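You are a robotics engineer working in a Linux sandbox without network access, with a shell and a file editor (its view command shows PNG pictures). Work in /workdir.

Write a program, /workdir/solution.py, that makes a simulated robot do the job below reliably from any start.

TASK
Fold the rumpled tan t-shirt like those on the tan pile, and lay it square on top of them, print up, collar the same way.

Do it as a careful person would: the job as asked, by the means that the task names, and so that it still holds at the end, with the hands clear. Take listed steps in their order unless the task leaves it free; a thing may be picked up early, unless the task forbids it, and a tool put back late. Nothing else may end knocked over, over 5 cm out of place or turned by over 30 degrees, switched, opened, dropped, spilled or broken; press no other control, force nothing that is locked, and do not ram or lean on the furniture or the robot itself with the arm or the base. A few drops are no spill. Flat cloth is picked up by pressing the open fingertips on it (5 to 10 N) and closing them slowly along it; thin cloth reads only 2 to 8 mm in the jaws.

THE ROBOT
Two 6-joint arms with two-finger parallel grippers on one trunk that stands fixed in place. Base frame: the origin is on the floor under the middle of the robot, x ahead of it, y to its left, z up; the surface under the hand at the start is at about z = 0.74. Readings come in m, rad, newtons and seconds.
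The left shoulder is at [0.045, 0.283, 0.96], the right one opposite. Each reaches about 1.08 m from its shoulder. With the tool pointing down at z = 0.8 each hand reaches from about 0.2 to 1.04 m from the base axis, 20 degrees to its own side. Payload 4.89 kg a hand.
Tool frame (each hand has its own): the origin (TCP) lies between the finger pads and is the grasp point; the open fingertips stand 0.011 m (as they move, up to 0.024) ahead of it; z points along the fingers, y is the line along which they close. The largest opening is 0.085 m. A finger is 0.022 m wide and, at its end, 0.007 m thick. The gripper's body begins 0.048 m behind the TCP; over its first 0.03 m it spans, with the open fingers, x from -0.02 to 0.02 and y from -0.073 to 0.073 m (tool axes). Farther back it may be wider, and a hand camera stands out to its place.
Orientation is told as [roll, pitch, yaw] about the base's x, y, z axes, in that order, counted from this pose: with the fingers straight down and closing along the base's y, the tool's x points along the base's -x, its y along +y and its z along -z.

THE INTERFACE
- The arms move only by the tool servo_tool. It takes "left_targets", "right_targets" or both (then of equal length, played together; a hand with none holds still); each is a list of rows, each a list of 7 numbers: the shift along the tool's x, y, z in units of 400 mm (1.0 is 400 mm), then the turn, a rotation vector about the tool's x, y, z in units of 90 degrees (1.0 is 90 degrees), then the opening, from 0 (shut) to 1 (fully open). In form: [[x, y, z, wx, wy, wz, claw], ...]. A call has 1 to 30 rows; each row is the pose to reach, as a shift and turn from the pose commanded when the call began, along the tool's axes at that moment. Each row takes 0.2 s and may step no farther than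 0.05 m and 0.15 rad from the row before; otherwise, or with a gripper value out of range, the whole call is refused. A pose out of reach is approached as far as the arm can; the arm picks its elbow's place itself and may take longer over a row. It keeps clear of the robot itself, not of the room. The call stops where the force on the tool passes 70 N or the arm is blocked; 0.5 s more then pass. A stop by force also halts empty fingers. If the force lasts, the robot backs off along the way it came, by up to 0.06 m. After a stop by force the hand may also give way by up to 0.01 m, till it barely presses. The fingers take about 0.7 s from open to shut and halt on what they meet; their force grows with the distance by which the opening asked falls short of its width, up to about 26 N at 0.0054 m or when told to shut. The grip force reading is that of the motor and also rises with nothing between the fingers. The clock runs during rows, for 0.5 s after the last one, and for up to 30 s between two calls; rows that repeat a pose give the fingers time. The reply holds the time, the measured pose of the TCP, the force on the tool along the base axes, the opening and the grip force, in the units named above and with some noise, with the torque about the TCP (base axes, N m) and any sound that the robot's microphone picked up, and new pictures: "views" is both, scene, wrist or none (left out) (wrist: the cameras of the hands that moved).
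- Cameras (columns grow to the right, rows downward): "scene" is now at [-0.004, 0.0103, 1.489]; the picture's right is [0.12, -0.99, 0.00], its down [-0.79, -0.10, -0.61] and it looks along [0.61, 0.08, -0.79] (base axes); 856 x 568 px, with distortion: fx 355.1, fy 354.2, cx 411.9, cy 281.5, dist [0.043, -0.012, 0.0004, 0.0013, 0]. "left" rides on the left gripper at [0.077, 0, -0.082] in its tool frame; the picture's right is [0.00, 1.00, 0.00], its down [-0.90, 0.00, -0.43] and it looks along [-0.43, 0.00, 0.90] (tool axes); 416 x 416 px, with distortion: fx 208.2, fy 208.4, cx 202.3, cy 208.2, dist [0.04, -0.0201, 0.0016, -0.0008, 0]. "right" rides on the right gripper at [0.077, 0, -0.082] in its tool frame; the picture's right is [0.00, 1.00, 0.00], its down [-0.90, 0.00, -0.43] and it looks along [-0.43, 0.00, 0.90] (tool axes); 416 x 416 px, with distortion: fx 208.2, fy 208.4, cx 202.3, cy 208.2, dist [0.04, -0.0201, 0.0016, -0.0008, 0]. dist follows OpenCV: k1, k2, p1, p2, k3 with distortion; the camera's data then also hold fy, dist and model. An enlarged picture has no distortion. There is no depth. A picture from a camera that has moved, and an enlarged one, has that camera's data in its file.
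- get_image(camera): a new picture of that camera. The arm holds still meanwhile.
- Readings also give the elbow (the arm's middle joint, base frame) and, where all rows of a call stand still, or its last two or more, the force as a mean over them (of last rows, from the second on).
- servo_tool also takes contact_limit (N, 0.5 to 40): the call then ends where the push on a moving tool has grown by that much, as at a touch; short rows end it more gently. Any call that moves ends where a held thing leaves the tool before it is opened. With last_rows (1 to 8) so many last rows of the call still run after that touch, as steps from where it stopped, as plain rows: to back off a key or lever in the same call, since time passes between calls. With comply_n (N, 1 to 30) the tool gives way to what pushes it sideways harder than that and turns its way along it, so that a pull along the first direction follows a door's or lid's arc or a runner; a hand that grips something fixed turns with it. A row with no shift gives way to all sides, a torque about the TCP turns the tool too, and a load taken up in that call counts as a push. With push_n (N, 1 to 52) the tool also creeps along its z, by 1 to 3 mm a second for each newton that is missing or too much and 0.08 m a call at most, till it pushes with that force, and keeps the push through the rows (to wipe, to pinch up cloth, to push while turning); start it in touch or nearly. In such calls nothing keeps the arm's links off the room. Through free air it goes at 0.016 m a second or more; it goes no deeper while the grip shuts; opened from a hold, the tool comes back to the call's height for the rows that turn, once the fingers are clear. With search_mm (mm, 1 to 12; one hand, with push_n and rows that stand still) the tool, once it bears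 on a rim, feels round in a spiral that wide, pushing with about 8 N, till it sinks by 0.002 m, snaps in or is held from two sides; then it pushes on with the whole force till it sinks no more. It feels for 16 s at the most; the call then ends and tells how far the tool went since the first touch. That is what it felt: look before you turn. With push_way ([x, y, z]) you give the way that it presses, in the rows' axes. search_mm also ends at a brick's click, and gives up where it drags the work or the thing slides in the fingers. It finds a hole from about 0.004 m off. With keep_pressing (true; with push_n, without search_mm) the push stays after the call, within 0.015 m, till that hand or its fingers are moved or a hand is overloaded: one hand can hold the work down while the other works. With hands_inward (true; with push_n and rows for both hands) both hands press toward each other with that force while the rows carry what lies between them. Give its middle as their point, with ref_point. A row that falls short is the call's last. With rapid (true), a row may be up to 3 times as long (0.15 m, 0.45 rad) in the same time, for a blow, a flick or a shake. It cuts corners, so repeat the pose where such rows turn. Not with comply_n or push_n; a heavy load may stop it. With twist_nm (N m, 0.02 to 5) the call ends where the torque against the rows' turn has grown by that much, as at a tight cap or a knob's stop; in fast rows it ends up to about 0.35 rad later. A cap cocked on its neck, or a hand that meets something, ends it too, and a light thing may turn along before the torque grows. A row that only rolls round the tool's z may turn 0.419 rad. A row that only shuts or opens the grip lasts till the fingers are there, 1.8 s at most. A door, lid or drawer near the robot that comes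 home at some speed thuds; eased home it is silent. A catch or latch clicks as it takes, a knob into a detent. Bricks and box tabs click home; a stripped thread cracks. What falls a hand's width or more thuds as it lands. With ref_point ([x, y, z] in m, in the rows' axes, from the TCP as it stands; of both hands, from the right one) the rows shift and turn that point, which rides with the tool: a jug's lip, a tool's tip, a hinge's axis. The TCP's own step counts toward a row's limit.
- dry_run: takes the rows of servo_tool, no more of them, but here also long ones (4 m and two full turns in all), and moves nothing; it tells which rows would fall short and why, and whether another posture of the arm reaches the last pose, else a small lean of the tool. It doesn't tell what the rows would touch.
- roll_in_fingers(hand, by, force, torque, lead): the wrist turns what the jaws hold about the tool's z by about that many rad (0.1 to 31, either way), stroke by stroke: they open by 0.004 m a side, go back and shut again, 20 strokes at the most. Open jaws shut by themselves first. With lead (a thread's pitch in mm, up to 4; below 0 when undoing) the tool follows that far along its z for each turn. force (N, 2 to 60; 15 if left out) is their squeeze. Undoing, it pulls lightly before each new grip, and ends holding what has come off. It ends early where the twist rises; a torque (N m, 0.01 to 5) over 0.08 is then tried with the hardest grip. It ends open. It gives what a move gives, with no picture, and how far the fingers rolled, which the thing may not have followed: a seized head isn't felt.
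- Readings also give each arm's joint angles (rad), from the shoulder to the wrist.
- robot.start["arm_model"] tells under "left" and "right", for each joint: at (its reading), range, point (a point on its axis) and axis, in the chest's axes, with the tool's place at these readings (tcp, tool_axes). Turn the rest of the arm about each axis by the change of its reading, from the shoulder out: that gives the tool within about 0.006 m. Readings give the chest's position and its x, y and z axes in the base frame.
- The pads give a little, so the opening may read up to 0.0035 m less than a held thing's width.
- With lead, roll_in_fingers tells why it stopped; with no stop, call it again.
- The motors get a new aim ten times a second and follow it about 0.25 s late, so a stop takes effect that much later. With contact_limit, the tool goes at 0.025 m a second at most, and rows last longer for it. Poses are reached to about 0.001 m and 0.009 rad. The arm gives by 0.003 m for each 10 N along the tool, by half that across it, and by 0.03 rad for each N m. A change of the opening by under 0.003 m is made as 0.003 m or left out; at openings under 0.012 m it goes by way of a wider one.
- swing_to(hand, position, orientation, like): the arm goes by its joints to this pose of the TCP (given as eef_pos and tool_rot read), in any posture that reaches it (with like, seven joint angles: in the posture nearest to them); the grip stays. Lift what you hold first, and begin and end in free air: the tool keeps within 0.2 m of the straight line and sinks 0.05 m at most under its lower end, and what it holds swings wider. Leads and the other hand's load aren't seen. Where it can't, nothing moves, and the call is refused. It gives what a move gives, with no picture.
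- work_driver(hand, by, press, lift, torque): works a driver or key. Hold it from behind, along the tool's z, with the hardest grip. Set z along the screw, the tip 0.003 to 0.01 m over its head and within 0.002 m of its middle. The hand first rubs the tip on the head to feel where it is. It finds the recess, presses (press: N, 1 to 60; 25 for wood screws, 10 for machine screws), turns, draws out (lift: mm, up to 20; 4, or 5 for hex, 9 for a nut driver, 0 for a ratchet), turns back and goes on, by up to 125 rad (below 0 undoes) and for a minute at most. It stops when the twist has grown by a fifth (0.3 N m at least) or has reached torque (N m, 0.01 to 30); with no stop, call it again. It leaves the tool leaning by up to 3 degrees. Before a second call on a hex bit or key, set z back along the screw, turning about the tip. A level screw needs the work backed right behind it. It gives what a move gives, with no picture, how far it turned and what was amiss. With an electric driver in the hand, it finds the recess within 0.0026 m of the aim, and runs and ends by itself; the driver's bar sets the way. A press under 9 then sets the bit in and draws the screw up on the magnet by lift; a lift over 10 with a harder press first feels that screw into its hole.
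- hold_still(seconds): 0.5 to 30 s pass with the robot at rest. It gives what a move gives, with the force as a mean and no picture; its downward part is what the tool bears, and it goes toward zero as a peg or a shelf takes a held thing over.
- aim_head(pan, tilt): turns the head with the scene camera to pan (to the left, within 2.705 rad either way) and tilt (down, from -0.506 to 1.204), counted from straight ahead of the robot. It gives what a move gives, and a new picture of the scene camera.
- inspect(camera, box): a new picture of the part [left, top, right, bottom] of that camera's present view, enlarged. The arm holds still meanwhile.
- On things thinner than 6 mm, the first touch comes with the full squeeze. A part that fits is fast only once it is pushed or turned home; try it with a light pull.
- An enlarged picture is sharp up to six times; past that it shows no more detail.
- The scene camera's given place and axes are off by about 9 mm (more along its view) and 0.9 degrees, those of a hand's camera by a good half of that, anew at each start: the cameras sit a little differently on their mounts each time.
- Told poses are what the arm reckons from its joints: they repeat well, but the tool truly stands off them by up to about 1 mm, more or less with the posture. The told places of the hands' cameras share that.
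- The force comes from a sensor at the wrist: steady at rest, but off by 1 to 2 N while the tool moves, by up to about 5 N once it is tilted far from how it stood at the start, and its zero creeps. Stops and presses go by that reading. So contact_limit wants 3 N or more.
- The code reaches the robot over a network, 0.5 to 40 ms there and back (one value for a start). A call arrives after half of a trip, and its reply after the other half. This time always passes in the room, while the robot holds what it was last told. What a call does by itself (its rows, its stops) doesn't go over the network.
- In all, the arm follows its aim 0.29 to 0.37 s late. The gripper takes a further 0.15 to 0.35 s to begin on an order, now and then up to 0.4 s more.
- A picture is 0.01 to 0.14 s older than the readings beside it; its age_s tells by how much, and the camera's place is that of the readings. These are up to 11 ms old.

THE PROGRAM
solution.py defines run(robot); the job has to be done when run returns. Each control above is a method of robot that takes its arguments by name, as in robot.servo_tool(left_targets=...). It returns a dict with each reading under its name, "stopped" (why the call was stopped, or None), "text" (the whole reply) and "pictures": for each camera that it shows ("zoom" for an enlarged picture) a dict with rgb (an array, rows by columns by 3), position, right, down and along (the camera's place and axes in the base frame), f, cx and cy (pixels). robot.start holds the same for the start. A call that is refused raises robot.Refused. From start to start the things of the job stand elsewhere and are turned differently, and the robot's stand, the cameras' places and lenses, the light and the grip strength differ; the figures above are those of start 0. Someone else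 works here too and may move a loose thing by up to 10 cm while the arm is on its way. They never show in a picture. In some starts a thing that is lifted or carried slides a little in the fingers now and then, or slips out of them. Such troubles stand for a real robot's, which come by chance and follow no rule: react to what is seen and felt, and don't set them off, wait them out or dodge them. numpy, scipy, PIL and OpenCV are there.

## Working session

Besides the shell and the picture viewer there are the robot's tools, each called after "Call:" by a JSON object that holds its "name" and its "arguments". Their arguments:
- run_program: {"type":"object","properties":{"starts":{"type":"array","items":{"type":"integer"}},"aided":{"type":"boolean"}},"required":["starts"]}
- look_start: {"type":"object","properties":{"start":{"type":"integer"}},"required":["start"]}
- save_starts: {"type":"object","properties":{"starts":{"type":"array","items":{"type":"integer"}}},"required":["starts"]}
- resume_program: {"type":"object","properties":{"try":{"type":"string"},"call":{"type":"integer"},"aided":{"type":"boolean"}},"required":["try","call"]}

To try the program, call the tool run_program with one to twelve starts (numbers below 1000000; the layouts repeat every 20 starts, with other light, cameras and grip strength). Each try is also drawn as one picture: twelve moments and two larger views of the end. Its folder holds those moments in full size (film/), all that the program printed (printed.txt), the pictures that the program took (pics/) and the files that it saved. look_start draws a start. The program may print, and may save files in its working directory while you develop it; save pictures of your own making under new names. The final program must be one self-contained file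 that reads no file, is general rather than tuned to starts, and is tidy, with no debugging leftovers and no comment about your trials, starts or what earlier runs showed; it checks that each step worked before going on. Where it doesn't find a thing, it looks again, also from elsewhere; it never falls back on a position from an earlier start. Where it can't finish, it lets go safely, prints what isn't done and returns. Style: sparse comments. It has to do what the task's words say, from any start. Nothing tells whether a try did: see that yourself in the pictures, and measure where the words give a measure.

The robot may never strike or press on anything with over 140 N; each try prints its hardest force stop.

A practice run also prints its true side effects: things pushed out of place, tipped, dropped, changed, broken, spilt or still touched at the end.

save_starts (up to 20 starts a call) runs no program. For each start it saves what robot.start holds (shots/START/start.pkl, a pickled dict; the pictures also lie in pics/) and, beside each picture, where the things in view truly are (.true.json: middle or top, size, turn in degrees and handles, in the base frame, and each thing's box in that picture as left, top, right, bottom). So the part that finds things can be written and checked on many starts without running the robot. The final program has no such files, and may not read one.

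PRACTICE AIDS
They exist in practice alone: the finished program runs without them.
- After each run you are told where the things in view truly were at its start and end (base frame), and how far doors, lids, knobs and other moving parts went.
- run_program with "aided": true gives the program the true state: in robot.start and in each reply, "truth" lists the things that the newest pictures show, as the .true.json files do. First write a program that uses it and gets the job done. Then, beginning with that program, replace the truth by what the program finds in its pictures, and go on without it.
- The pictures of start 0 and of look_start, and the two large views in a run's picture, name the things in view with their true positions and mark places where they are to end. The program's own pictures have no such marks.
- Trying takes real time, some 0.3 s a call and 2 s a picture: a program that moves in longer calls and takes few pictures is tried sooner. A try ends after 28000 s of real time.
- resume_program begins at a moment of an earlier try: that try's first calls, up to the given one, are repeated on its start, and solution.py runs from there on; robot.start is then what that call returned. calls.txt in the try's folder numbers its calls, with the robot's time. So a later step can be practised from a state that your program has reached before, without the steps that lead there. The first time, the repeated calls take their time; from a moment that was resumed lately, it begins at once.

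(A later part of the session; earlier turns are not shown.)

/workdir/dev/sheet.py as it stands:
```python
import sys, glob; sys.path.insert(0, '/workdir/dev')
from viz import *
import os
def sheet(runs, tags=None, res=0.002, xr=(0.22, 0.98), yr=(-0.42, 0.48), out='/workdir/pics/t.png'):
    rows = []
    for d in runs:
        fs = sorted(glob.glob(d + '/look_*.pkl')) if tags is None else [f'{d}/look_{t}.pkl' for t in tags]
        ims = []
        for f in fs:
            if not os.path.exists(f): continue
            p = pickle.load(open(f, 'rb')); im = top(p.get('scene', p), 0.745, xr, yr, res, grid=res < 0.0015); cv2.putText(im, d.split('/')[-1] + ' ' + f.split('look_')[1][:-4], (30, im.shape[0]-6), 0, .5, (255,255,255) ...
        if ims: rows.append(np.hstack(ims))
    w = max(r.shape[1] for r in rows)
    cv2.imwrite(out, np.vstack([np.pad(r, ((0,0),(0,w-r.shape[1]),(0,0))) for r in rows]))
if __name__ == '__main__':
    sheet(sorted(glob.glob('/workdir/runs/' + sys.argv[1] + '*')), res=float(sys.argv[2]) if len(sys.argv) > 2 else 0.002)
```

Call:
{"name": "run_program", "arguments": {"starts": [0,1,2,3,4,8,13,15,16,17], "aided": true}}

```text
start 0: the program ran to its end; ended at 170 s after 58 calls; force stops 0; side effects: none; picture: runs/005_start0/film.png
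truly, at the start (base frame, m): tan t-shirt middle [0.564, 0.019, 0.751], its own corners (two of the hem, then the upper outer ends) [[0.628, -0.031, 0.764], [0.432, 0.141, 0.764], [0.579, -0.287, 0.741], [0.553, 0.323, 0.741]], the middle of its top edge [0.775, 0.041, 0.742], 46% lying open; folded tan t-shirt middle [0.516, -0.563, 0.769], turned -89.0 degrees; folded tan t-shirt middle [0.522, -0.558, 0.749], turned -91.0 degrees
truly, at the end (base frame, m): tan t-shirt middle [0.454, -0.556, 0.802], its own corners (two of the hem, then the upper outer ends) [[0.424, -0.684, 0.781], [0.626, -0.696, 0.796], [0.469, -0.555, 0.795], [0.432, -0.534, 0.835]], the middle of its top edge [0.51, -0.413, 0.763], 24% lying open
0 0 0.0 across 0.28 side False 0.004

start 1: the program ran to its end; ended at 123 s after 59 calls; force stops 0; side effects: none; picture: runs/005_start1/film.png
truly, at the start (base frame, m): tan t-shirt middle [0.557, 0.055, 0.751], its own corners (two of the hem, then the upper outer ends) [[0.625, 0.011, 0.764], [0.414, 0.164, 0.764], [0.6, -0.248, 0.741], [0.518, 0.357, 0.741]], the middle of its top edge [0.765, 0.098, 0.742], 46% lying open; folded tan t-shirt middle [0.516, -0.563, 0.769], turned -89.0 degrees; folded tan t-shirt middle [0.522, -0.558, 0.749], turned -91.0 degrees; stew carton middle [0.624, 0.659, 0.809], turned -91.0 degrees; heater sleeve middle [0.624, 0.706, 0.806], turned -91.0 degrees
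truly, at the end (base frame, m): tan t-shirt middle [0.558, -0.18, 0.762], its own corners (two of the hem, then the upper outer ends) [[0.9, -0.152, 0.747], [0.535, 0.05, 0.75], [0.48, -0.104, 0.777], [0.499, -0.191, 0.761]], the middle of its top edge [0.416, -0.294, 0.745], 34% lying open; folded tan t-shirt middle [0.516, -0.563, 0.769], turned -89.0 degrees; folded tan t-shirt middle [0.522, -0.558, 0.749], turned -91.0 degrees
1 1 0.015 across 0.28 ridge True 0.0

start 2: the program ran to its end; ended at 143 s after 57 calls; force stops 2, the hardest at 70 N; side effects: none; picture: runs/005_start2/film.png
truly, at the start (base frame, m): tan t-shirt middle [0.482, 0.017, 0.751], its own corners (two of the hem, then the upper outer ends) [[0.555, -0.017, 0.764], [0.324, 0.105, 0.764], [0.567, -0.277, 0.741], [0.401, 0.311, 0.741]], the middle of its top edge [0.682, 0.088, 0.742], 46% lying open; folded tan t-shirt middle [0.516, -0.563, 0.769], turned -89.0 degrees; folded tan t-shirt middle [0.522, -0.558, 0.749], turned -91.0 degrees; stew carton middle [0.624, 0.659, 0.809], turned -91.0 degrees
truly, at the end (base frame, m): tan t-shirt middle [0.887, -0.115, 0.76], its own corners (two of the hem, then the upper outer ends) [[0.724, 0.162, 0.767], [0.769, 0.174, 0.747], [0.888, -0.165, 0.741], [0.99, -0.184, 0.748]], the middle of its top edge [0.919, -0.346, 0.746], 29% lying open
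2 0 0.03 ridge 0.28 sidetilt False 0.008

start 3: the program ran to its end; ended at 142 s after 56 calls; force stops 0; side effects: none; picture: runs/005_start3/film.png
truly, at the start (base frame, m): tan t-shirt middle [0.474, -0.05, 0.751], its own corners (two of the hem, then the upper outer ends) [[0.545, -0.09, 0.764], [0.324, 0.049, 0.764], [0.537, -0.35, 0.741], [0.415, 0.248, 0.741]], the middle of its top edge [0.679, 0.005, 0.742], 46% lying open; folded tan t-shirt middle [0.516, -0.563, 0.769], turned -89.0 degrees; folded tan t-shirt middle [0.522, -0.558, 0.749], turned -91.0 degrees
truly, at the end (base frame, m): tan t-shirt middle [0.515, -0.529, 0.804], its own corners (two of the hem, then the upper outer ends) [[0.527, -0.532, 0.781], [0.604, -0.675, 0.781], [0.549, -0.556, 0.784], [0.518, -0.497, 0.799]], the middle of its top edge [0.574, -0.427, 0.789], 21% lying open
3 1 0.0 ridge 0.16 side True 0.004

start 4: the program ran to its end; ended at 139 s after 53 calls; force stops 0; side effects: none; picture: runs/005_start4/film.png
truly, at the start (base frame, m): tan t-shirt middle [0.53, -0.01, 0.751], its own corners (two of the hem, then the upper outer ends) [[0.602, -0.046, 0.764], [0.375, 0.082, 0.763], [0.607, -0.306, 0.741], [0.456, 0.285, 0.741]], the middle of its top edge [0.732, 0.056, 0.742], 46% lying open; folded tan t-shirt middle [0.516, -0.563, 0.769], turned -89.0 degrees; folded tan t-shirt middle [0.522, -0.558, 0.749], turned -91.0 degrees
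truly, at the end (base frame, m): tan t-shirt middle [0.46, -0.561, 0.805], its own corners (two of the hem, then the upper outer ends) [[0.453, -0.653, 0.781], [0.577, -0.707, 0.789], [0.381, -0.575, 0.806], [0.497, -0.437, 0.806]], the middle of its top edge [0.479, -0.413, 0.765], 23% lying open
4 0 0.015 across2 0.16 ridge False 0.0

start 8: the program ran to its end; ended at 159 s after 57 calls; force stops 0; side effects: none; picture: runs/005_start8/film.png
truly, at the start (base frame, m): tan t-shirt middle [0.534, 0.013, 0.751], its own corners (two of the hem, then the upper outer ends) [[0.609, -0.017, 0.764], [0.373, 0.092, 0.763], [0.636, -0.277, 0.741], [0.437, 0.301, 0.741]], the middle of its top edge [0.73, 0.094, 0.742], 46% lying open; folded tan t-shirt middle [0.516, -0.563, 0.769], turned -89.0 degrees; folded tan t-shirt middle [0.522, -0.558, 0.749], turned -91.0 degrees
truly, at the end (base frame, m): tan t-shirt middle [0.464, -0.51, 0.802], its own corners (two of the hem, then the upper outer ends) [[0.525, -0.551, 0.783], [0.638, -0.655, 0.8], [0.423, -0.528, 0.818], [0.454, -0.495, 0.835]], the middle of its top edge [0.495, -0.372, 0.797], 21% lying open
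5 1 0.03 across2 0.16 sidetilt True 0.008

start 13: the program ran to its end; ended at 142 s after 55 calls; force stops 1, the hardest at 70 N; side effects: none; picture: runs/005_start13/film.png
truly, at the start (base frame, m): tan t-shirt middle [0.568, 0.01, 0.751], its own corners (two of the hem, then the upper outer ends) [[0.644, -0.018, 0.764], [0.404, 0.083, 0.763], [0.679, -0.276, 0.741], [0.461, 0.294, 0.741]], the middle of its top edge [0.761, 0.098, 0.742], 46% lying open; stew carton middle [0.624, 0.659, 0.809], turned -91.0 degrees
truly, at the end (base frame, m): tan t-shirt middle [0.472, -0.567, 0.809], its own corners (two of the hem, then the upper outer ends) [[0.46, -0.734, 0.763], [0.565, -0.673, 0.781], [0.433, -0.604, 0.833], [0.49, -0.514, 0.81]], the middle of its top edge [0.52, -0.486, 0.831], 18% lying open
6 0 0.0 across 0.28 sidefix False 0.004

start 15: the program ran to its end; ended at 139 s after 53 calls; force stops 0; side effects: none; picture: runs/005_start15/film.png
truly, at the start (base frame, m): tan t-shirt middle [0.565, 0.028, 0.751], its own corners (two of the hem, then the upper outer ends) [[0.636, -0.012, 0.764], [0.417, 0.129, 0.763], [0.625, -0.272, 0.741], [0.51, 0.327, 0.741]], the middle of its top edge [0.771, 0.081, 0.742], 46% lying open; folded tan t-shirt middle [0.516, -0.562, 0.769], turned -89.0 degrees; folded tan t-shirt middle [0.522, -0.558, 0.749], turned -91.0 degrees
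truly, at the end (base frame, m): tan t-shirt middle [0.476, -0.515, 0.805], its own corners (two of the hem, then the upper outer ends) [[0.449, -0.516, 0.78], [0.646, -0.634, 0.793], [0.417, -0.568, 0.851], [0.471, -0.433, 0.808]], the middle of its top edge [0.496, -0.344, 0.751], 19% lying open
7 1 0.015 across 0.28 sidefix True 0.0

start 16: the program ran to its end; ended at 146 s after 58 calls; force stops 4, the hardest at 85 N; side effects: none; picture: runs/005_start16/film.png
truly, at the start (base frame, m): tan t-shirt middle [0.556, 0.0, 0.751], its own corners (two of the hem, then the upper outer ends) [[0.618, -0.052, 0.764], [0.426, 0.125, 0.763], [0.562, -0.306, 0.741], [0.553, 0.304, 0.741]], the middle of its top edge [0.767, 0.017, 0.742], 46% lying open; folded tan t-shirt middle [0.516, -0.563, 0.769], turned -89.0 degrees; stew carton middle [0.624, 0.659, 0.809], turned -91.0 degrees; folded tan t-shirt middle [0.522, -0.558, 0.749], turned -91.0 degrees
truly, at the end (base frame, m): tan t-shirt middle [0.892, -0.265, 0.763], its own corners (two of the hem, then the upper outer ends) [[0.882, -0.129, 0.747], [0.746, -0.046, 0.745], [0.931, -0.322, 0.741], [0.954, -0.295, 0.741]], the middle of its top edge [0.927, -0.373, 0.75], 22% lying open
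8 0 0.03 ridge 0.28 sidefix False 0.008

start 17: the program ran to its end; ended at 137 s after 56 calls; force stops 1, the hardest at 70 N; side effects: none; picture: runs/005_start17/film.png
truly, at the start (base frame, m): tan t-shirt middle [0.564, -0.024, 0.751], its own corners (two of the hem, then the upper outer ends) [[0.628, -0.074, 0.764], [0.431, 0.097, 0.763], [0.58, -0.33, 0.741], [0.552, 0.28, 0.741]], the middle of its top edge [0.775, -0.001, 0.742], 46% lying open; folded tan t-shirt middle [0.516, -0.563, 0.769], turned -89.0 degrees; folded tan t-shirt middle [0.522, -0.558, 0.749], turned -91.0 degrees
truly, at the end (base frame, m): tan t-shirt middle [0.41, -0.522, 0.795], its own corners (two of the hem, then the upper outer ends) [[0.445, -0.511, 0.781], [0.621, -0.649, 0.781], [0.379, -0.473, 0.794], [0.411, -0.414, 0.804]], the middle of its top edge [0.474, -0.348, 0.752], 18% lying open
9 1 0.0 ridge 0.16 side False 0.004
```

```bash
cd /workdir; python - <<'E'
import sys; sys.path.insert(0,'dev')
from sheet import *
sheet([f'runs/005_start{k}' for k in (0,1,2,3,4)], tags='1234', res=0.0022, out='pics/t.png')
sheet([f'runs/005_start{k}' for k in (8,13,15,16,17)], tags='1234', res=0.0022, out='pics/t2.png')
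E
```

```text
(no output)
```

View /workdir/pics/t.png

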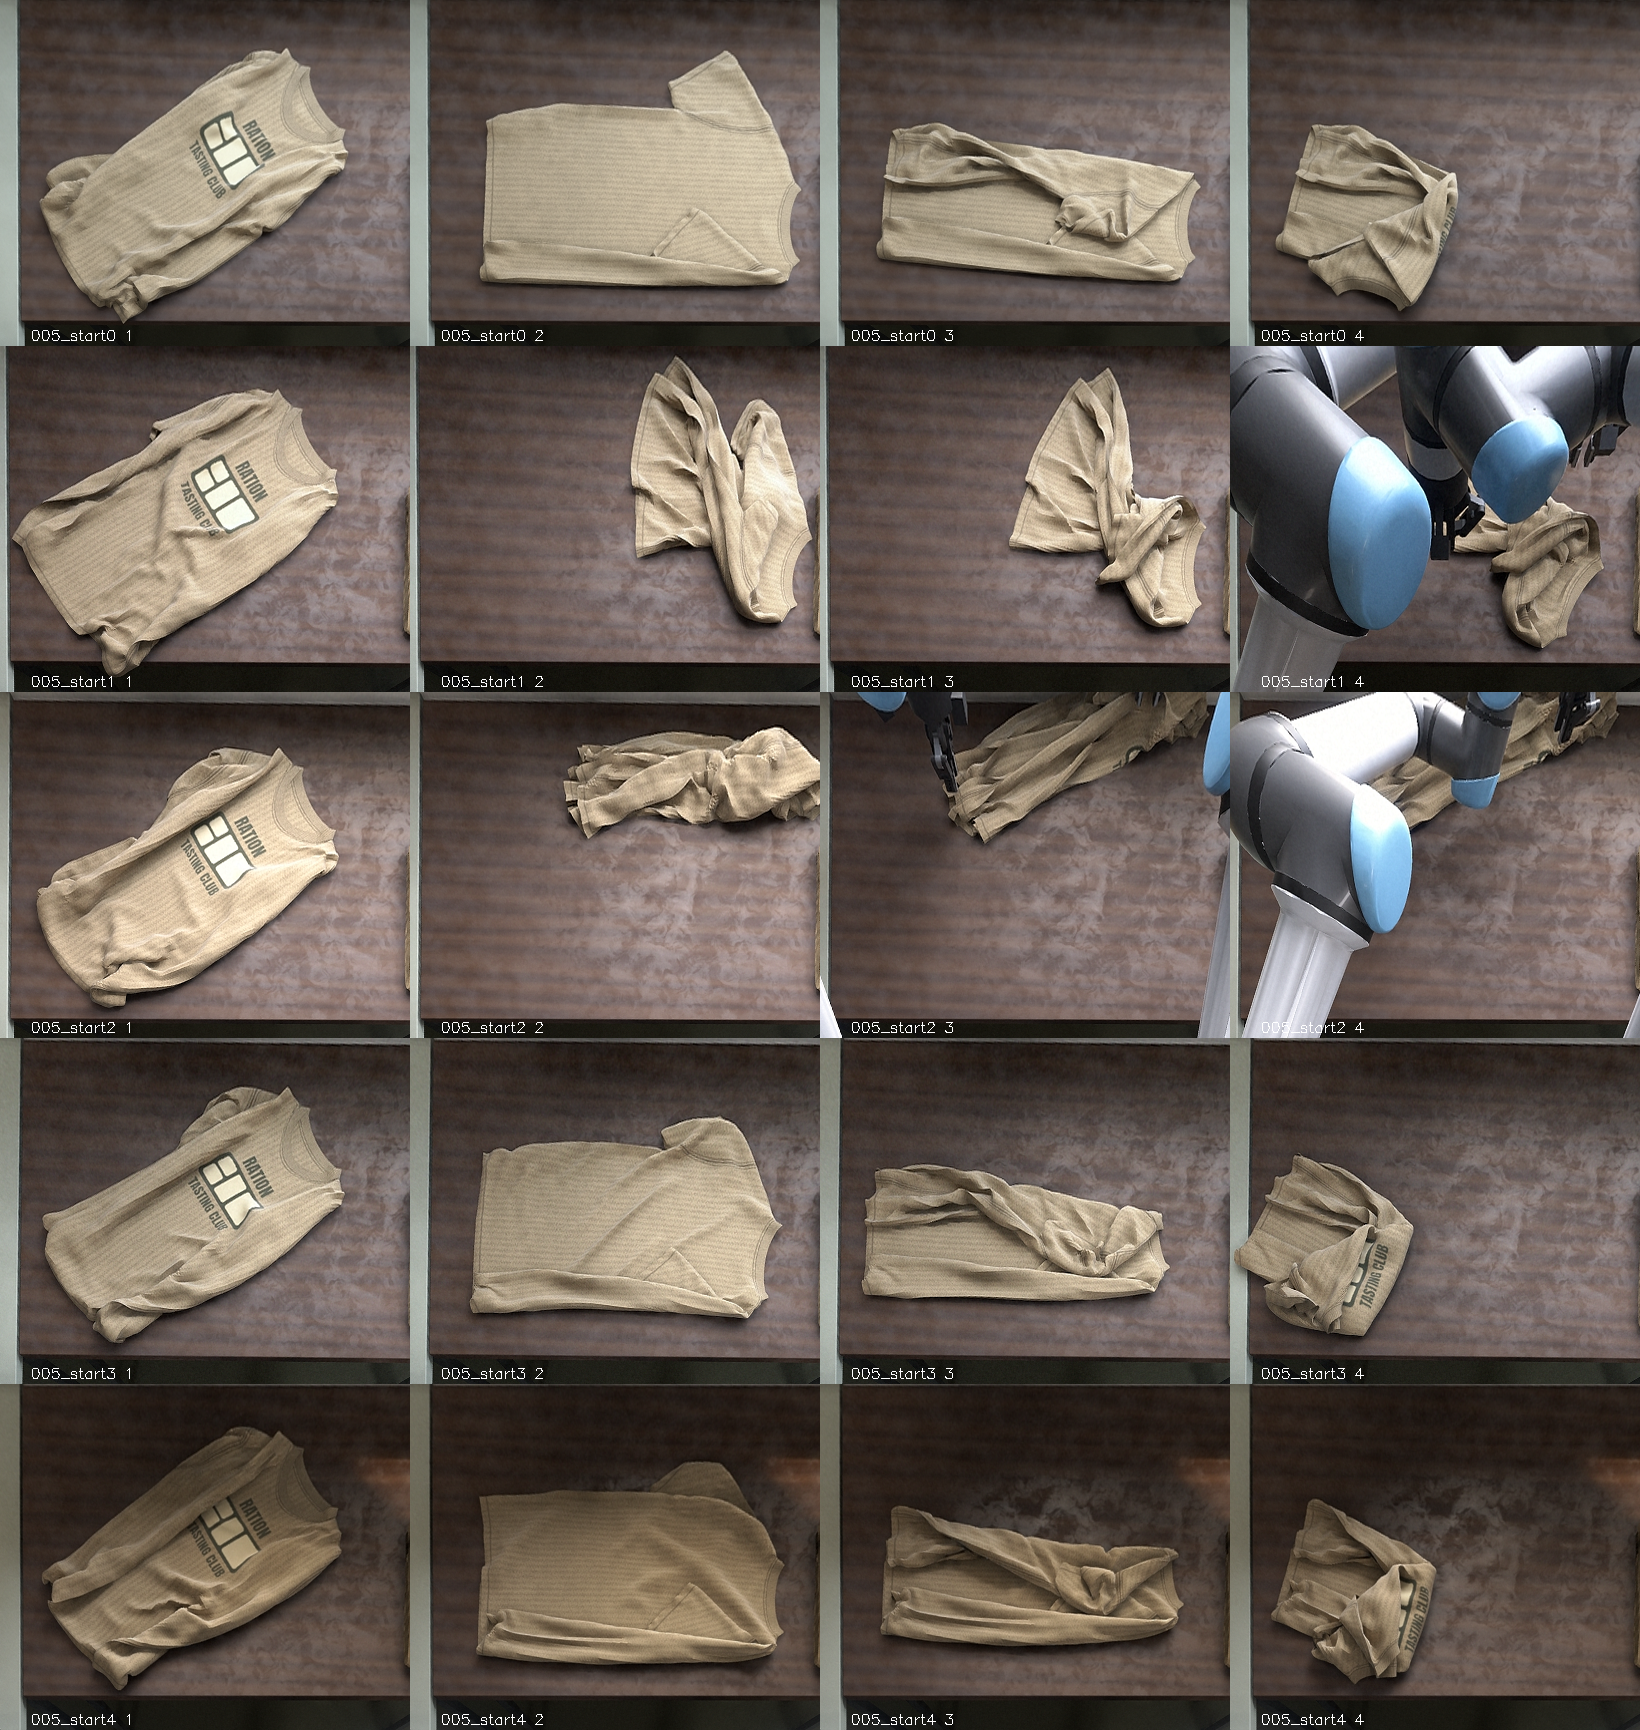

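View /workdir/pics/t2.png

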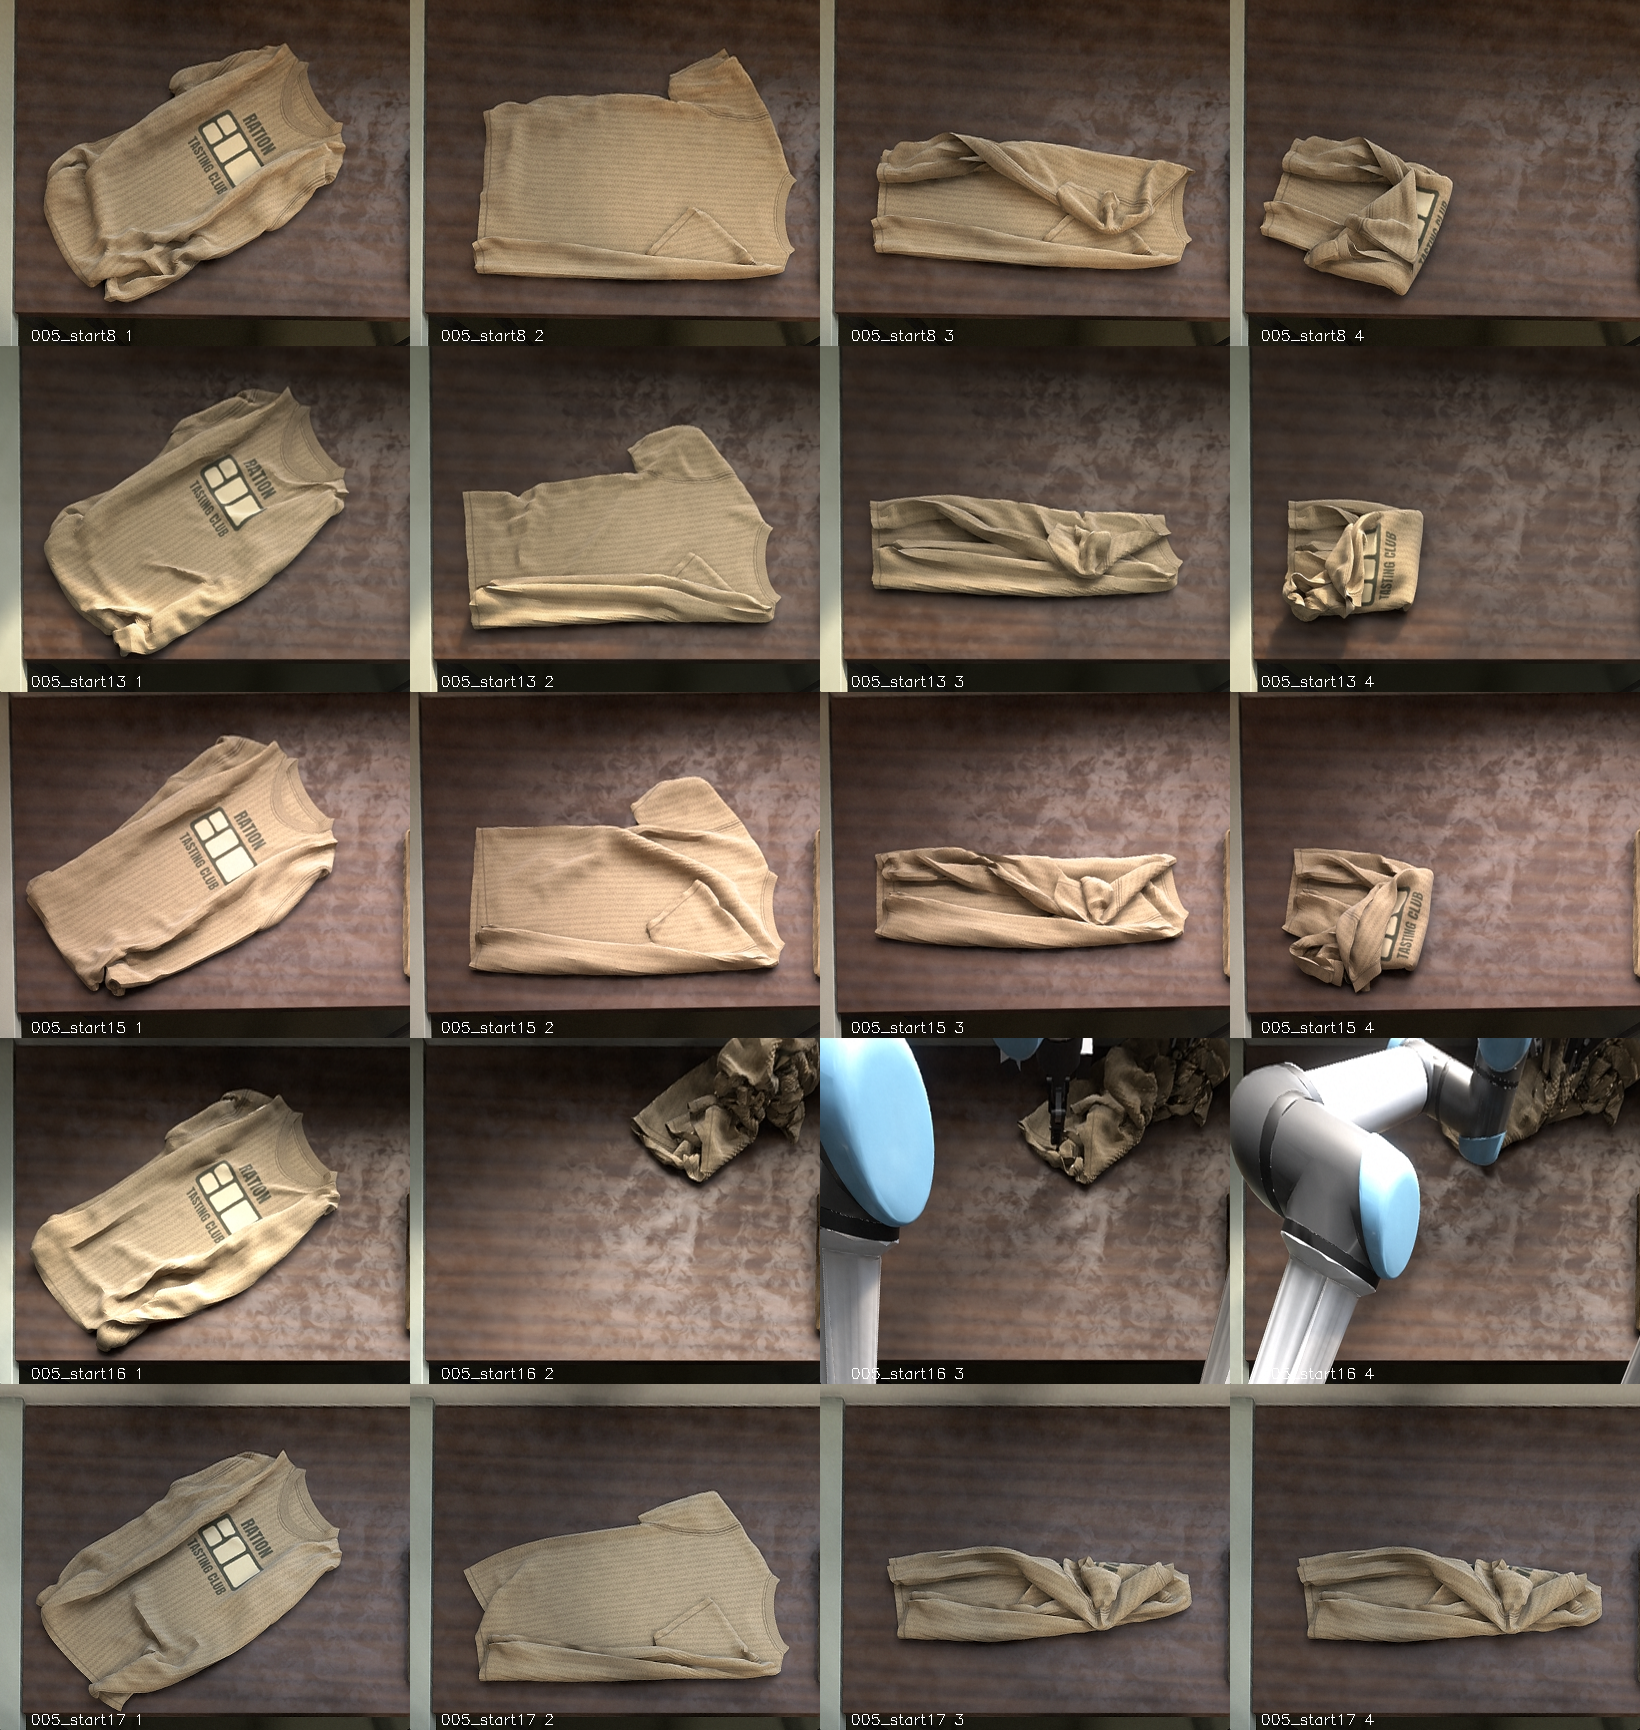

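```bash
cd /workdir; for k in 0 2 8; do echo == $k; grep -v "own" runs/005_start$k/log.txt | sed 's/real=//; s/stop= //' | cut -c1-260 | tail -n +5; done
```

```text
== 0
[push1 0] t=20.6 77 | l p=[0.7408, 0.1707, 0.7646] F=[-1.3, 0.4, 9.9] o=0.0403 g=1.4 | r p=[0.7402, -0.0884, 0.7648] F=[-1.6, -1.1, 9.4] o=0.0403 g=1.5
[shut1] t=26.3 267 | l p=[0.7414, 0.1707, 0.7665] F=[0.8, -2.1, 7.4] o=0.0035 g=25.4 | r p=[0.7404, -0.0878, 0.7667] F=[-1.2, 1.8, 9.8] o=0.0041 g=9.0
[reshut] t=28.9 327 | l p=[0.7414, 0.1707, 0.7665] F=[0.2, -1.6, 7.6] o=0.0035 g=25.4 | r p=[0.7397, -0.0872, 0.7677] F=[0.0, 1.1, 0.5] o=0.0032 g=25.2
[hang] t=34.4 469 | l p=[0.5195, 0.3833, 1.436] F=[0.4, -0.2, 0.0] o=0.0035 g=25.5 | r p=[0.3027, 0.2446, 1.4279] F=[-0.6, 0.8, 1.3] o=0.0029 g=25.2
[laid] t=39.8 574 | l p=[0.8357, -0.1323, 0.7759] F=[0.2, 0.9, 0.3] o=0.0035 g=26.1 | r p=[0.6349, -0.2603, 0.7769] F=[-0.9, 0.7, 0.1] o=0.0029 g=26.1
[1] t=45.2 609 | l p=[0.4974, 0.2786, 1.1525] F=[-0.3, 0.3, -0.1] o=0.0255 g=0.0 | r p=[0.4999, -0.2792, 1.1529] F=[-0.7, 0.1, -0.5] o=0.0261 g=0.1
[push2 0] t=51.0 641 | l p=[0.5848, 0.3457, 0.7671] F=[0.5, 0.3, 5.8] o=0.0348 g=0.9 | r p=[0.8374, -0.1067, 0.7664] F=[-0.5, 0.4, 7.4] o=0.0357 g=0.9
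[shut2] t=56.8 734 | l p=[0.5847, 0.3451, 0.7679] F=[0.1, -0.3, 7.9] o=0.0064 g=4.7 | r p=[0.8371, -0.1068, 0.7676] F=[-1.9, -0.1, 7.5] o=0.0061 g=9.2
[reshut] t=64.1 835 | l p=[0.5843, 0.3451, 0.7692] F=[0.1, -0.1, 0.5] o=0.0041 g=7.7 | r p=[0.8369, -0.107, 0.7686] F=[-0.3, 0.4, 1.1] o=0.0049 g=25.9
[hang2] t=67.8 891 | l p=[0.7832, 0.2995, 1.2792] F=[0.5, -2.9, -0.5] o=0.0041 g=7.5 | r p=[0.8581, -0.303, 1.2757] F=[-1.0, 4.0, -0.9] o=0.0049 g=25.5
[laid2] t=72.2 954 | l p=[0.3125, 0.3021, 0.8028] F=[0.7, -2.7, 0.3] o=0.0041 g=7.5 | r p=[0.3768, -0.3024, 0.7771] F=[-0.1, 3.4, -0.2] o=0.0049 g=26.1
[2] t=79.3 1031 | l p=[0.4994, 0.2802, 1.1536] F=[-0.3, 0.3, -0.6] o=0.0261 g=0.1 | r p=[0.5002, -0.281, 1.1525] F=[0.4, 0.4, -0.2] o=0.0255 g=0.1
[push3 0] t=85.3 1058 | l p=[0.6517, 0.2752, 0.767] F=[0.1, 0.4, 6.6] o=0.0351 g=1.0 | r p=[0.8162, -0.2251, 0.7651] F=[-1.0, 0.6, 9.5] o=0.0357 g=1.1
[shut3] t=91.0 1162 | l p=[0.6525, 0.2752, 0.7683] F=[1.3, -0.1, 6.6] o=0.0055 g=2.7 | r p=[0.8166, -0.2249, 0.7667] F=[0.5, 1.6, 8.6] o=0.0035 g=10.0
[reshut] t=102.6 1311 | l p=[0.6525, 0.275, 0.7694] F=[0.2, 0.2, 0.3] o=0.0023 g=12.4 | r p=[0.8167, -0.2248, 0.7672] F=[0.1, 0.5, 0.9] o=0.0032 g=22.7
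[fold3] t=106.3 1359 | l p=[0.5664, 0.2976, 0.7791] F=[0.4, -0.1, 0.2] o=0.0023 g=12.9 | r p=[0.4683, -0.1551, 0.7784] F=[0.2, 0.7, 0.4] o=0.0032 g=23.3
[3] t=111.5 1394 | l p=[0.5007, 0.2798, 1.1525] F=[0.0, 0.0, -0.5] o=0.0255 g=0.0 | r p=[0.4999, -0.2804, 1.1525] F=[-0.1, 0.8, -0.2] o=0.0261 g=0.0
[push4 1] t=119.4 1437 | l p=[0.6196, -0.284, 0.7594] F=[-2.8, 1.5, 9.1] o=0.0615 g=3.1 | r p=[0.3763, -0.2827, 0.7632] F=[-0.5, 0.4, 6.5] o=0.0609 g=1.2
[shut4] t=125.1 1514 | l p=[0.6205, -0.283, 0.7649] F=[-1.3, 5.0, 8.7] o=0.0 g=20.5 | r p=[0.3769, -0.2828, 0.7685] F=[0.3, -0.8, 8.5] o=0.0043 g=8.0
[reshut] t=127.7 1544 | l p=[0.6205, -0.283, 0.7649] F=[-1.7, 5.2, 9.2] o=0.0 g=20.2 | r p=[0.3763, -0.2825, 0.7701] F=[-0.4, 0.0, 0.9] o=0.0035 g=16.8
[half] t=133.0 1616 | l p=[0.6208, 0.2808, 0.7832] F=[0.5, -0.1, 0.2] o=0.0 g=20.4 | r p=[0.3754, 0.2805, 0.7832] F=[-0.6, 0.5, 0.0] o=0.0035 g=16.7
[4] t=139.2 1660 | l p=[0.5004, 0.2789, 1.1531] F=[0.5, 0.1, 0.0] o=0.0168 g=0.0 | r p=[0.4997, -0.2804, 1.1519] F=[-0.8, 0.8, -0.5] o=0.0177 g=0.0
[push5 2] t=148.1 1715 | l p=[0.3754, 0.2681, 0.7653] F=[1.1, 0.6, 7.8] o=0.0609 g=1.8 | r p=[0.6251, 0.2694, 0.7631] F=[-1.4, -1.3, 9.6] o=0.0609 g=3.1
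[shut5] t=151.4 1756 | l p=[0.3763, 0.268, 0.7682] F=[2.6, 0.5, 8.7] o=0.0052 g=17.1 | r p=[0.6244, 0.2703, 0.7684] F=[-4.9, 0.6, 10.6] o=0.0052 g=16.8
[hang5] t=156.1 1832 | l p=[0.4706, -0.1008, 1.1171] F=[0.2, 0.6, -0.9] o=0.0049 g=16.0 | r p=[0.469, -0.3005, 1.1173] F=[0.2, 0.3, -0.7] o=0.0052 g=16.2
[over5] t=159.6 1866 | l p=[0.3281, -0.4516, 1.1195] F=[0.5, 0.0, 0.4] o=0.0049 g=15.4 | r p=[0.3272, -0.6623, 1.1209] F=[0.5, 0.3, -0.8] o=0.0052 g=16.0
[laid5] t=163.2 1909 | l p=[0.5995, -0.4536, 0.8241] F=[0.3, 0.7, 1.6] o=0.0049 g=15.2 | r p=[0.5998, -0.6621, 0.8265] F=[-1.3, 1.0, 0.4] o=0.0052 g=16.5
[5] t=169.4 1943 | l p=[0.5001, 0.2788, 1.1554] F=[0.4, 0.1, -0.1] o=0.0339 g=0.1 | r p=[0.4995, -0.2793, 1.1522] F=[0.2, -0.1, 0.0] o=0.0339 g=0.0
== 2
[push1 0] t=19.0 67 | l p=[0.6188, 0.206, 0.7645] F=[-0.9, 0.3, 6.7] o=0.04 g=0.3 | r p=[0.6781, -0.0467, 0.764] F=[-2.2, -1.1, 11.9] o=0.0407 g=1.8
[shut1] t=24.7 246 | l p=[0.6191, 0.2059, 0.7662] F=[0.9, 0.0, 8.6] o=0.004 g=22.6 | r p=[0.6779, -0.046, 0.7661] F=[-1.2, 0.0, 7.9] o=0.0044 g=5.6
[reshut] t=31.8 406 | l p=[0.619, 0.2062, 0.7663] F=[0.5, -1.3, 6.7] o=0.004 g=22.6 | r p=[0.6775, -0.0458, 0.7666] F=[-0.4, 0.7, 1.4] o=0.0044 g=3.6
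[hang] t=37.2 569 | l p=[0.5202, 0.3819, 1.4373] F=[-1.0, -0.3, -1.0] o=0.0035 g=22.7 | r p=[0.3035, 0.2404, 1.4299] F=[-1.8, -2.1, -0.6] o=0.0044 g=3.6
[laid] t=42.5 702 | l p=[0.8413, -0.1304, 0.777] F=[-1.5, -0.8, -0.2] o=0.0033 g=22.7 | r p=[0.632, -0.2585, 0.775] F=[0.1, -0.3, 0.2] o=0.004 g=4.0
[1] t=48.0 745 | l p=[0.5006, 0.279, 1.1539] F=[-0.1, -0.3, 0.1] o=0.0253 g=0.1 | r p=[0.4992, -0.279, 1.1529] F=[0.0, 0.0, -0.2] o=0.0253 g=0.3
[push2 0] t=53.8 780 | l p=[0.5298, 0.3503, 0.7693] F=[0.4, 0.3, 8.0] o=0.0356 g=0.1 | r p=[0.8394, -0.1071, 0.7662] F=[-0.5, -0.4, 7.1] o=0.0356 g=0.7
[shut2] t=59.5 871 | l p=[0.5299, 0.3502, 0.7705] F=[-0.3, -2.1, 8.1] o=0.0044 g=5.7 | r p=[0.8392, -0.1071, 0.7667] F=[-0.8, -0.2, 8.1] o=0.0053 g=3.8
[reshut] t=67.0 972 | l p=[0.5305, 0.3498, 0.7723] F=[0.2, 0.1, 0.1] o=0.0024 g=3.0 | r p=[0.8389, -0.1073, 0.768] F=[0.2, 0.0, 0.3] o=0.0048 g=2.8
[hang2] t=70.8 1027 | l p=[0.787, 0.3276, 1.2761] F=[-0.8, -4.2, -0.9] o=0.0024 g=3.0 | r p=[0.8577, -0.3014, 1.2765] F=[-1.2, 2.5, -0.7] o=0.0048 g=3.2
[laid2] t=72.5 1056 stop=stopped in row 5 (left hand): the held thing left the tool; the comman | l p=[0.6953, 0.333, 1.1467] F=[-0.5, 0.4, -0.7] o=0.0 g=19.0 | r p=[0.7725, -0.3011, 1.146] F=[0.2, -0.3, -0.4] o=0.0048 g=2.9
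[2] t=82.7 1186 | l p=[0.4991, 0.2802, 1.1529] F=[-0.6, 1.3, -0.4] o=0.026 g=0.0 | r p=[0.4998, -0.2803, 1.1531] F=[0.0, -0.6, 0.1] o=0.026 g=0.0
[push3 0] t=88.7 1235 | l p=[0.7795, 0.0817, 0.7681] F=[-1.1, 1.4, 7.1] o=0.0352 g=0.5 | r p=[0.7302, -0.2447, 0.7692] F=[0.0, 0.6, 6.6] o=0.0348 g=0.6
[shut3] t=91.2 1287 | l p=[0.7793, 0.0815, 0.7689] F=[-0.8, 0.5, 8.1] o=0.0044 g=22.3 | r p=[0.7304, -0.2452, 0.7693] F=[-1.1, -0.9, 8.5] o=0.004 g=23.2
[fold3] t=93.2 1336 stop=stopped in row 7 (right hand): the force on the tool passed its limit  | l p=[0.7359, 0.1609, 0.7778] F=[0.8, -3.3, 4.3] o=0.0044 g=22.6 | r p=[0.8916, -0.224, 0.7859] F=[-1.9, 5.7, -3.2] o=0.004 g=23.1
[3] t=97.1 1395 stop=stopped in row 3 (right hand): the force on the tool passed its limit  | l p=[0.7352, 0.1613, 0.8224] F=[-1.0, 0.7, 0.1] o=0.0253 g=0.1 | r p=[0.8931, -0.2271, 0.8316] F=[0.5, -0.7, -5.1] o=0.0253 g=0.0
[push4 3] t=106.3 1500 | l p=[0.936, -0.1649, 0.8137] F=[-3.1, 0.5, 0.1] o=0.0405 g=0.0 | r p=[0.8175, -0.2822, 0.7922] F=[0.2, -0.2, 0.3] o=0.04 g=0.0
[shut4] t=112.0 1570 | l p=[0.9363, -0.1638, 0.8133] F=[-3.7, -0.1, 0.5] o=0.0033 g=22.4 | r p=[0.8175, -0.2818, 0.7637] F=[-1.7, -0.3, 6.2] o=0.0 g=18.5
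[half] t=113.0 1585 | l p=[0.9365, -0.1638, 0.8131] F=[-3.9, 0.7, 1.1] o=0.0033 g=23.1 | r p=[0.8123, -0.2802, 0.7673] F=[-0.3, -0.6, -0.1] o=0.0 g=18.1
[4] t=116.3 1626 | l p=[0.9096, -0.1198, 0.8881] F=[-5.5, 7.0, 0.4] o=0.0172 g=0.1 | r p=[0.7898, -0.2269, 0.8606] F=[2.1, -7.4, -0.9] o=0.0167 g=0.1
[push5 1] t=125.5 1652 | l p=[0.3727, 0.1229, 0.7623] F=[-3.0, 1.5, 10.8] o=0.0625 g=3.5 | r p=[0.6281, 0.1228, 0.7625] F=[2.3, -1.6, 7.7] o=0.0612 g=2.8
[shut5] t=127.4 1660 | l p=[0.3732, 0.1227, 0.7641] F=[-3.4, 2.8, 9.5] o=0.0 g=18.6 | r p=[0.6284, 0.1228, 0.7643] F=[3.3, -1.5, 8.4] o=0.0 g=17.1
[hang5] t=131.8 1667 | l p=[0.4727, -0.0991, 1.1193] F=[-0.6, 0.5, -0.2] o=0.0 g=18.4 | r p=[0.4709, -0.3001, 1.1187] F=[0.3, 0.4, -0.5] o=0.0 g=17.7
[over5] t=134.4 1671 | l p=[0.3275, -0.4515, 1.1194] F=[1.8, -0.9, -0.1] o=0.0 g=18.9 | r p=[0.3277, -0.6629, 1.1222] F=[0.5, 0.7, -0.5] o=0.0 g=17.2
[laid5] t=137.2 1677 | l p=[0.6011, -0.4519, 0.8242] F=[-0.5, -0.4, 0.2] o=0.0 g=18.4 | r p=[0.5982, -0.6626, 0.8252] F=[-0.3, -0.9, -0.1] o=0.0 g=17.2
[5] t=143.4 1684 | l p=[0.499, 0.2793, 1.1534] F=[-0.9, 0.1, 0.4] o=0.0341 g=0.1 | r p=[0.4993, -0.2793, 1.1512] F=[0.0, -0.3, -0.5] o=0.0341 g=0.0
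== 8
[push1 0] t=19.4 73 | l p=[0.6585, 0.2095, 0.7648] F=[-1.4, 0.5, 9.6] o=0.0404 g=0.5 | r p=[0.7325, -0.0401, 0.7633] F=[-1.8, -0.1, 9.8] o=0.0404 g=1.0
[shut1] t=25.1 199 | l p=[0.6593, 0.209, 0.7665] F=[-1.6, -1.3, 8.9] o=0.0036 g=30.7 | r p=[0.733, -0.0395, 0.7653] F=[-0.9, 2.3, 8.0] o=0.0044 g=7.3
[reshut] t=32.1 323 | l p=[0.6594, 0.2091, 0.7665] F=[-1.9, -1.6, 9.2] o=0.0036 g=30.4 | r p=[0.7324, -0.0392, 0.7657] F=[-0.1, 1.5, 2.0] o=0.0044 g=5.5
[hang] t=37.7 488 | l p=[0.5193, 0.3834, 1.4361] F=[-1.1, -0.8, -1.3] o=0.0032 g=30.7 | r p=[0.3008, 0.2446, 1.428] F=[1.5, 0.4, -0.9] o=0.004 g=4.3
[shake] t=39.6 530 | l p=[0.52, 0.3815, 1.4407] F=[-0.5, -0.4, -0.9] o=0.0032 g=30.7 | r p=[0.3023, 0.2392, 1.4355] F=[1.8, -0.5, -1.0] o=0.004 g=5.0
[laid] t=45.1 641 | l p=[0.8392, -0.1289, 0.7762] F=[-0.9, 0.2, 0.5] o=0.0032 g=30.2 | r p=[0.6341, -0.2606, 0.7777] F=[0.3, 0.7, 0.0] o=0.004 g=4.0
[1] t=50.1 671 | l p=[0.4975, 0.2788, 1.1511] F=[-1.0, -0.5, 0.3] o=0.0252 g=0.0 | r p=[0.4992, -0.2808, 1.1524] F=[0.2, 0.0, -0.7] o=0.0252 g=0.0
[push2 0] t=56.0 701 | l p=[0.552, 0.3453, 0.7696] F=[-1.7, 0.7, 8.1] o=0.0356 g=0.8 | r p=[0.8365, -0.1057, 0.7648] F=[0.1, 0.6, 9.1] o=0.0356 g=1.4
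[shut2] t=61.6 783 | l p=[0.5523, 0.3451, 0.7706] F=[-0.7, 0.3, 8.1] o=0.0036 g=8.4 | r p=[0.8364, -0.1058, 0.7661] F=[-1.3, -0.1, 7.8] o=0.0044 g=30.6
[reshut] t=68.5 871 | l p=[0.5527, 0.3453, 0.7725] F=[-0.5, 0.1, 1.4] o=0.0028 g=7.9 | r p=[0.8365, -0.1058, 0.7661] F=[-1.4, 0.1, 7.9] o=0.0044 g=31.2
[hang2] t=72.1 928 | l p=[0.7869, 0.3297, 1.277] F=[0.4, -3.5, 0.4] o=0.0024 g=7.5 | r p=[0.8589, -0.3005, 1.2774] F=[-0.4, 3.9, -0.5] o=0.004 g=30.5
[laid2] t=76.4 989 | l p=[0.3119, 0.3331, 0.8028] F=[0.0, -3.5, 0.7] o=0.0024 g=7.5 | r p=[0.3766, -0.2969, 0.7787] F=[0.0, 3.7, 0.1] o=0.004 g=31.0
[2] t=83.1 1055 | l p=[0.5007, 0.2802, 1.1529] F=[-0.7, 0.0, -0.2] o=0.0256 g=0.0 | r p=[0.5001, -0.2806, 1.153] F=[-0.4, -0.1, 0.0] o=0.026 g=0.1
[push3 0] t=89.2 1097 | l p=[0.6537, 0.2746, 0.7667] F=[-0.5, 0.5, 6.0] o=0.0356 g=1.2 | r p=[0.7986, -0.2169, 0.7643] F=[-2.2, -0.5, 9.5] o=0.0352 g=0.4
[shut3] t=91.6 1137 | l p=[0.6538, 0.2743, 0.7685] F=[-0.2, -0.4, 7.9] o=0.0044 g=18.8 | r p=[0.7984, -0.2167, 0.7653] F=[0.8, -0.7, 7.1] o=0.0036 g=30.8
[fold3] t=95.2 1191 | l p=[0.5676, 0.3024, 0.7805] F=[-0.3, -0.2, 2.0] o=0.004 g=30.9 | r p=[0.4802, -0.1493, 0.7793] F=[0.6, 0.3, 1.6] o=0.0032 g=31.0
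[3] t=100.1 1224 | l p=[0.5007, 0.2811, 1.1532] F=[0.0, 0.3, 0.2] o=0.026 g=0.0 | r p=[0.4994, -0.2789, 1.1533] F=[-0.2, 0.2, -0.1] o=0.0252 g=0.1
[push4 1] t=107.7 1263 | l p=[0.6454, -0.2705, 0.7632] F=[-1.3, 1.0, 7.3] o=0.0452 g=1.1 | r p=[0.4024, -0.2692, 0.7662] F=[-0.2, -0.2, 6.7] o=0.046 g=1.2
[shut4] t=113.3 1339 | l p=[0.6459, -0.269, 0.7652] F=[0.1, 3.8, 8.1] o=0.0 g=24.6 | r p=[0.4025, -0.2694, 0.7686] F=[1.7, 0.1, 7.9] o=0.0032 g=9.5
[reshut] t=120.4 1449 | l p=[0.6459, -0.2691, 0.7652] F=[0.0, 3.6, 8.3] o=0.0 g=24.5 | r p=[0.402, -0.2689, 0.7697] F=[0.2, 0.5, 2.4] o=0.0032 g=9.7
[half] t=124.9 1527 | l p=[0.6245, 0.2957, 0.7859] F=[-0.7, -0.1, 0.3] o=0.0 g=25.1 | r p=[0.3741, 0.2964, 0.7836] F=[0.5, -0.7, 0.5] o=0.0028 g=8.5
[4] t=130.8 1567 | l p=[0.4999, 0.28, 1.1524] F=[-0.5, 0.6, 0.1] o=0.0168 g=0.1 | r p=[0.4992, -0.2789, 1.1545] F=[-0.2, 0.6, -0.1] o=0.0168 g=0.0
[push5 1] t=138.2 1610 | l p=[0.373, 0.2838, 0.7633] F=[-1.8, -2.2, 7.6] o=0.0612 g=2.4 | r p=[0.6273, 0.2836, 0.7635] F=[0.5, -2.2, 8.6] o=0.0612 g=2.3
[shut5] t=140.8 1655 | l p=[0.3736, 0.2838, 0.7656] F=[-1.8, 0.6, 9.5] o=0.0036 g=30.5 | r p=[0.6276, 0.2835, 0.77] F=[0.0, 0.6, 9.2] o=0.0036 g=30.5
[hang5] t=146.0 1729 | l p=[0.5205, 0.0012, 1.019] F=[-0.7, -0.3, -0.6] o=0.0036 g=30.7 | r p=[0.518, -0.1983, 1.0202] F=[0.1, 0.3, -0.6] o=0.0036 g=30.7
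[over5] t=148.8 1771 | l p=[0.4222, -0.392, 1.0492] F=[-1.5, -1.3, -1.7] o=0.0036 g=30.9 | r p=[0.3812, -0.5984, 1.0531] F=[-0.1, -0.3, -0.6] o=0.0036 g=30.1
[laid5] t=151.6 1809 | l p=[0.6012, -0.4517, 0.8265] F=[-1.6, -0.1, 0.4] o=0.0036 g=30.5 | r p=[0.6002, -0.663, 0.8285] F=[-0.9, 0.0, 0.9] o=0.0036 g=30.7
[5] t=159.2 1851 | l p=[0.4986, 0.2805, 1.1505] F=[0.1, -0.3, -0.1] o=0.0344 g=0.0 | r p=[0.5006, -0.2813, 1.1531] F=[-0.6, 0.6, 0.2] o=0.0344 g=0.1
```

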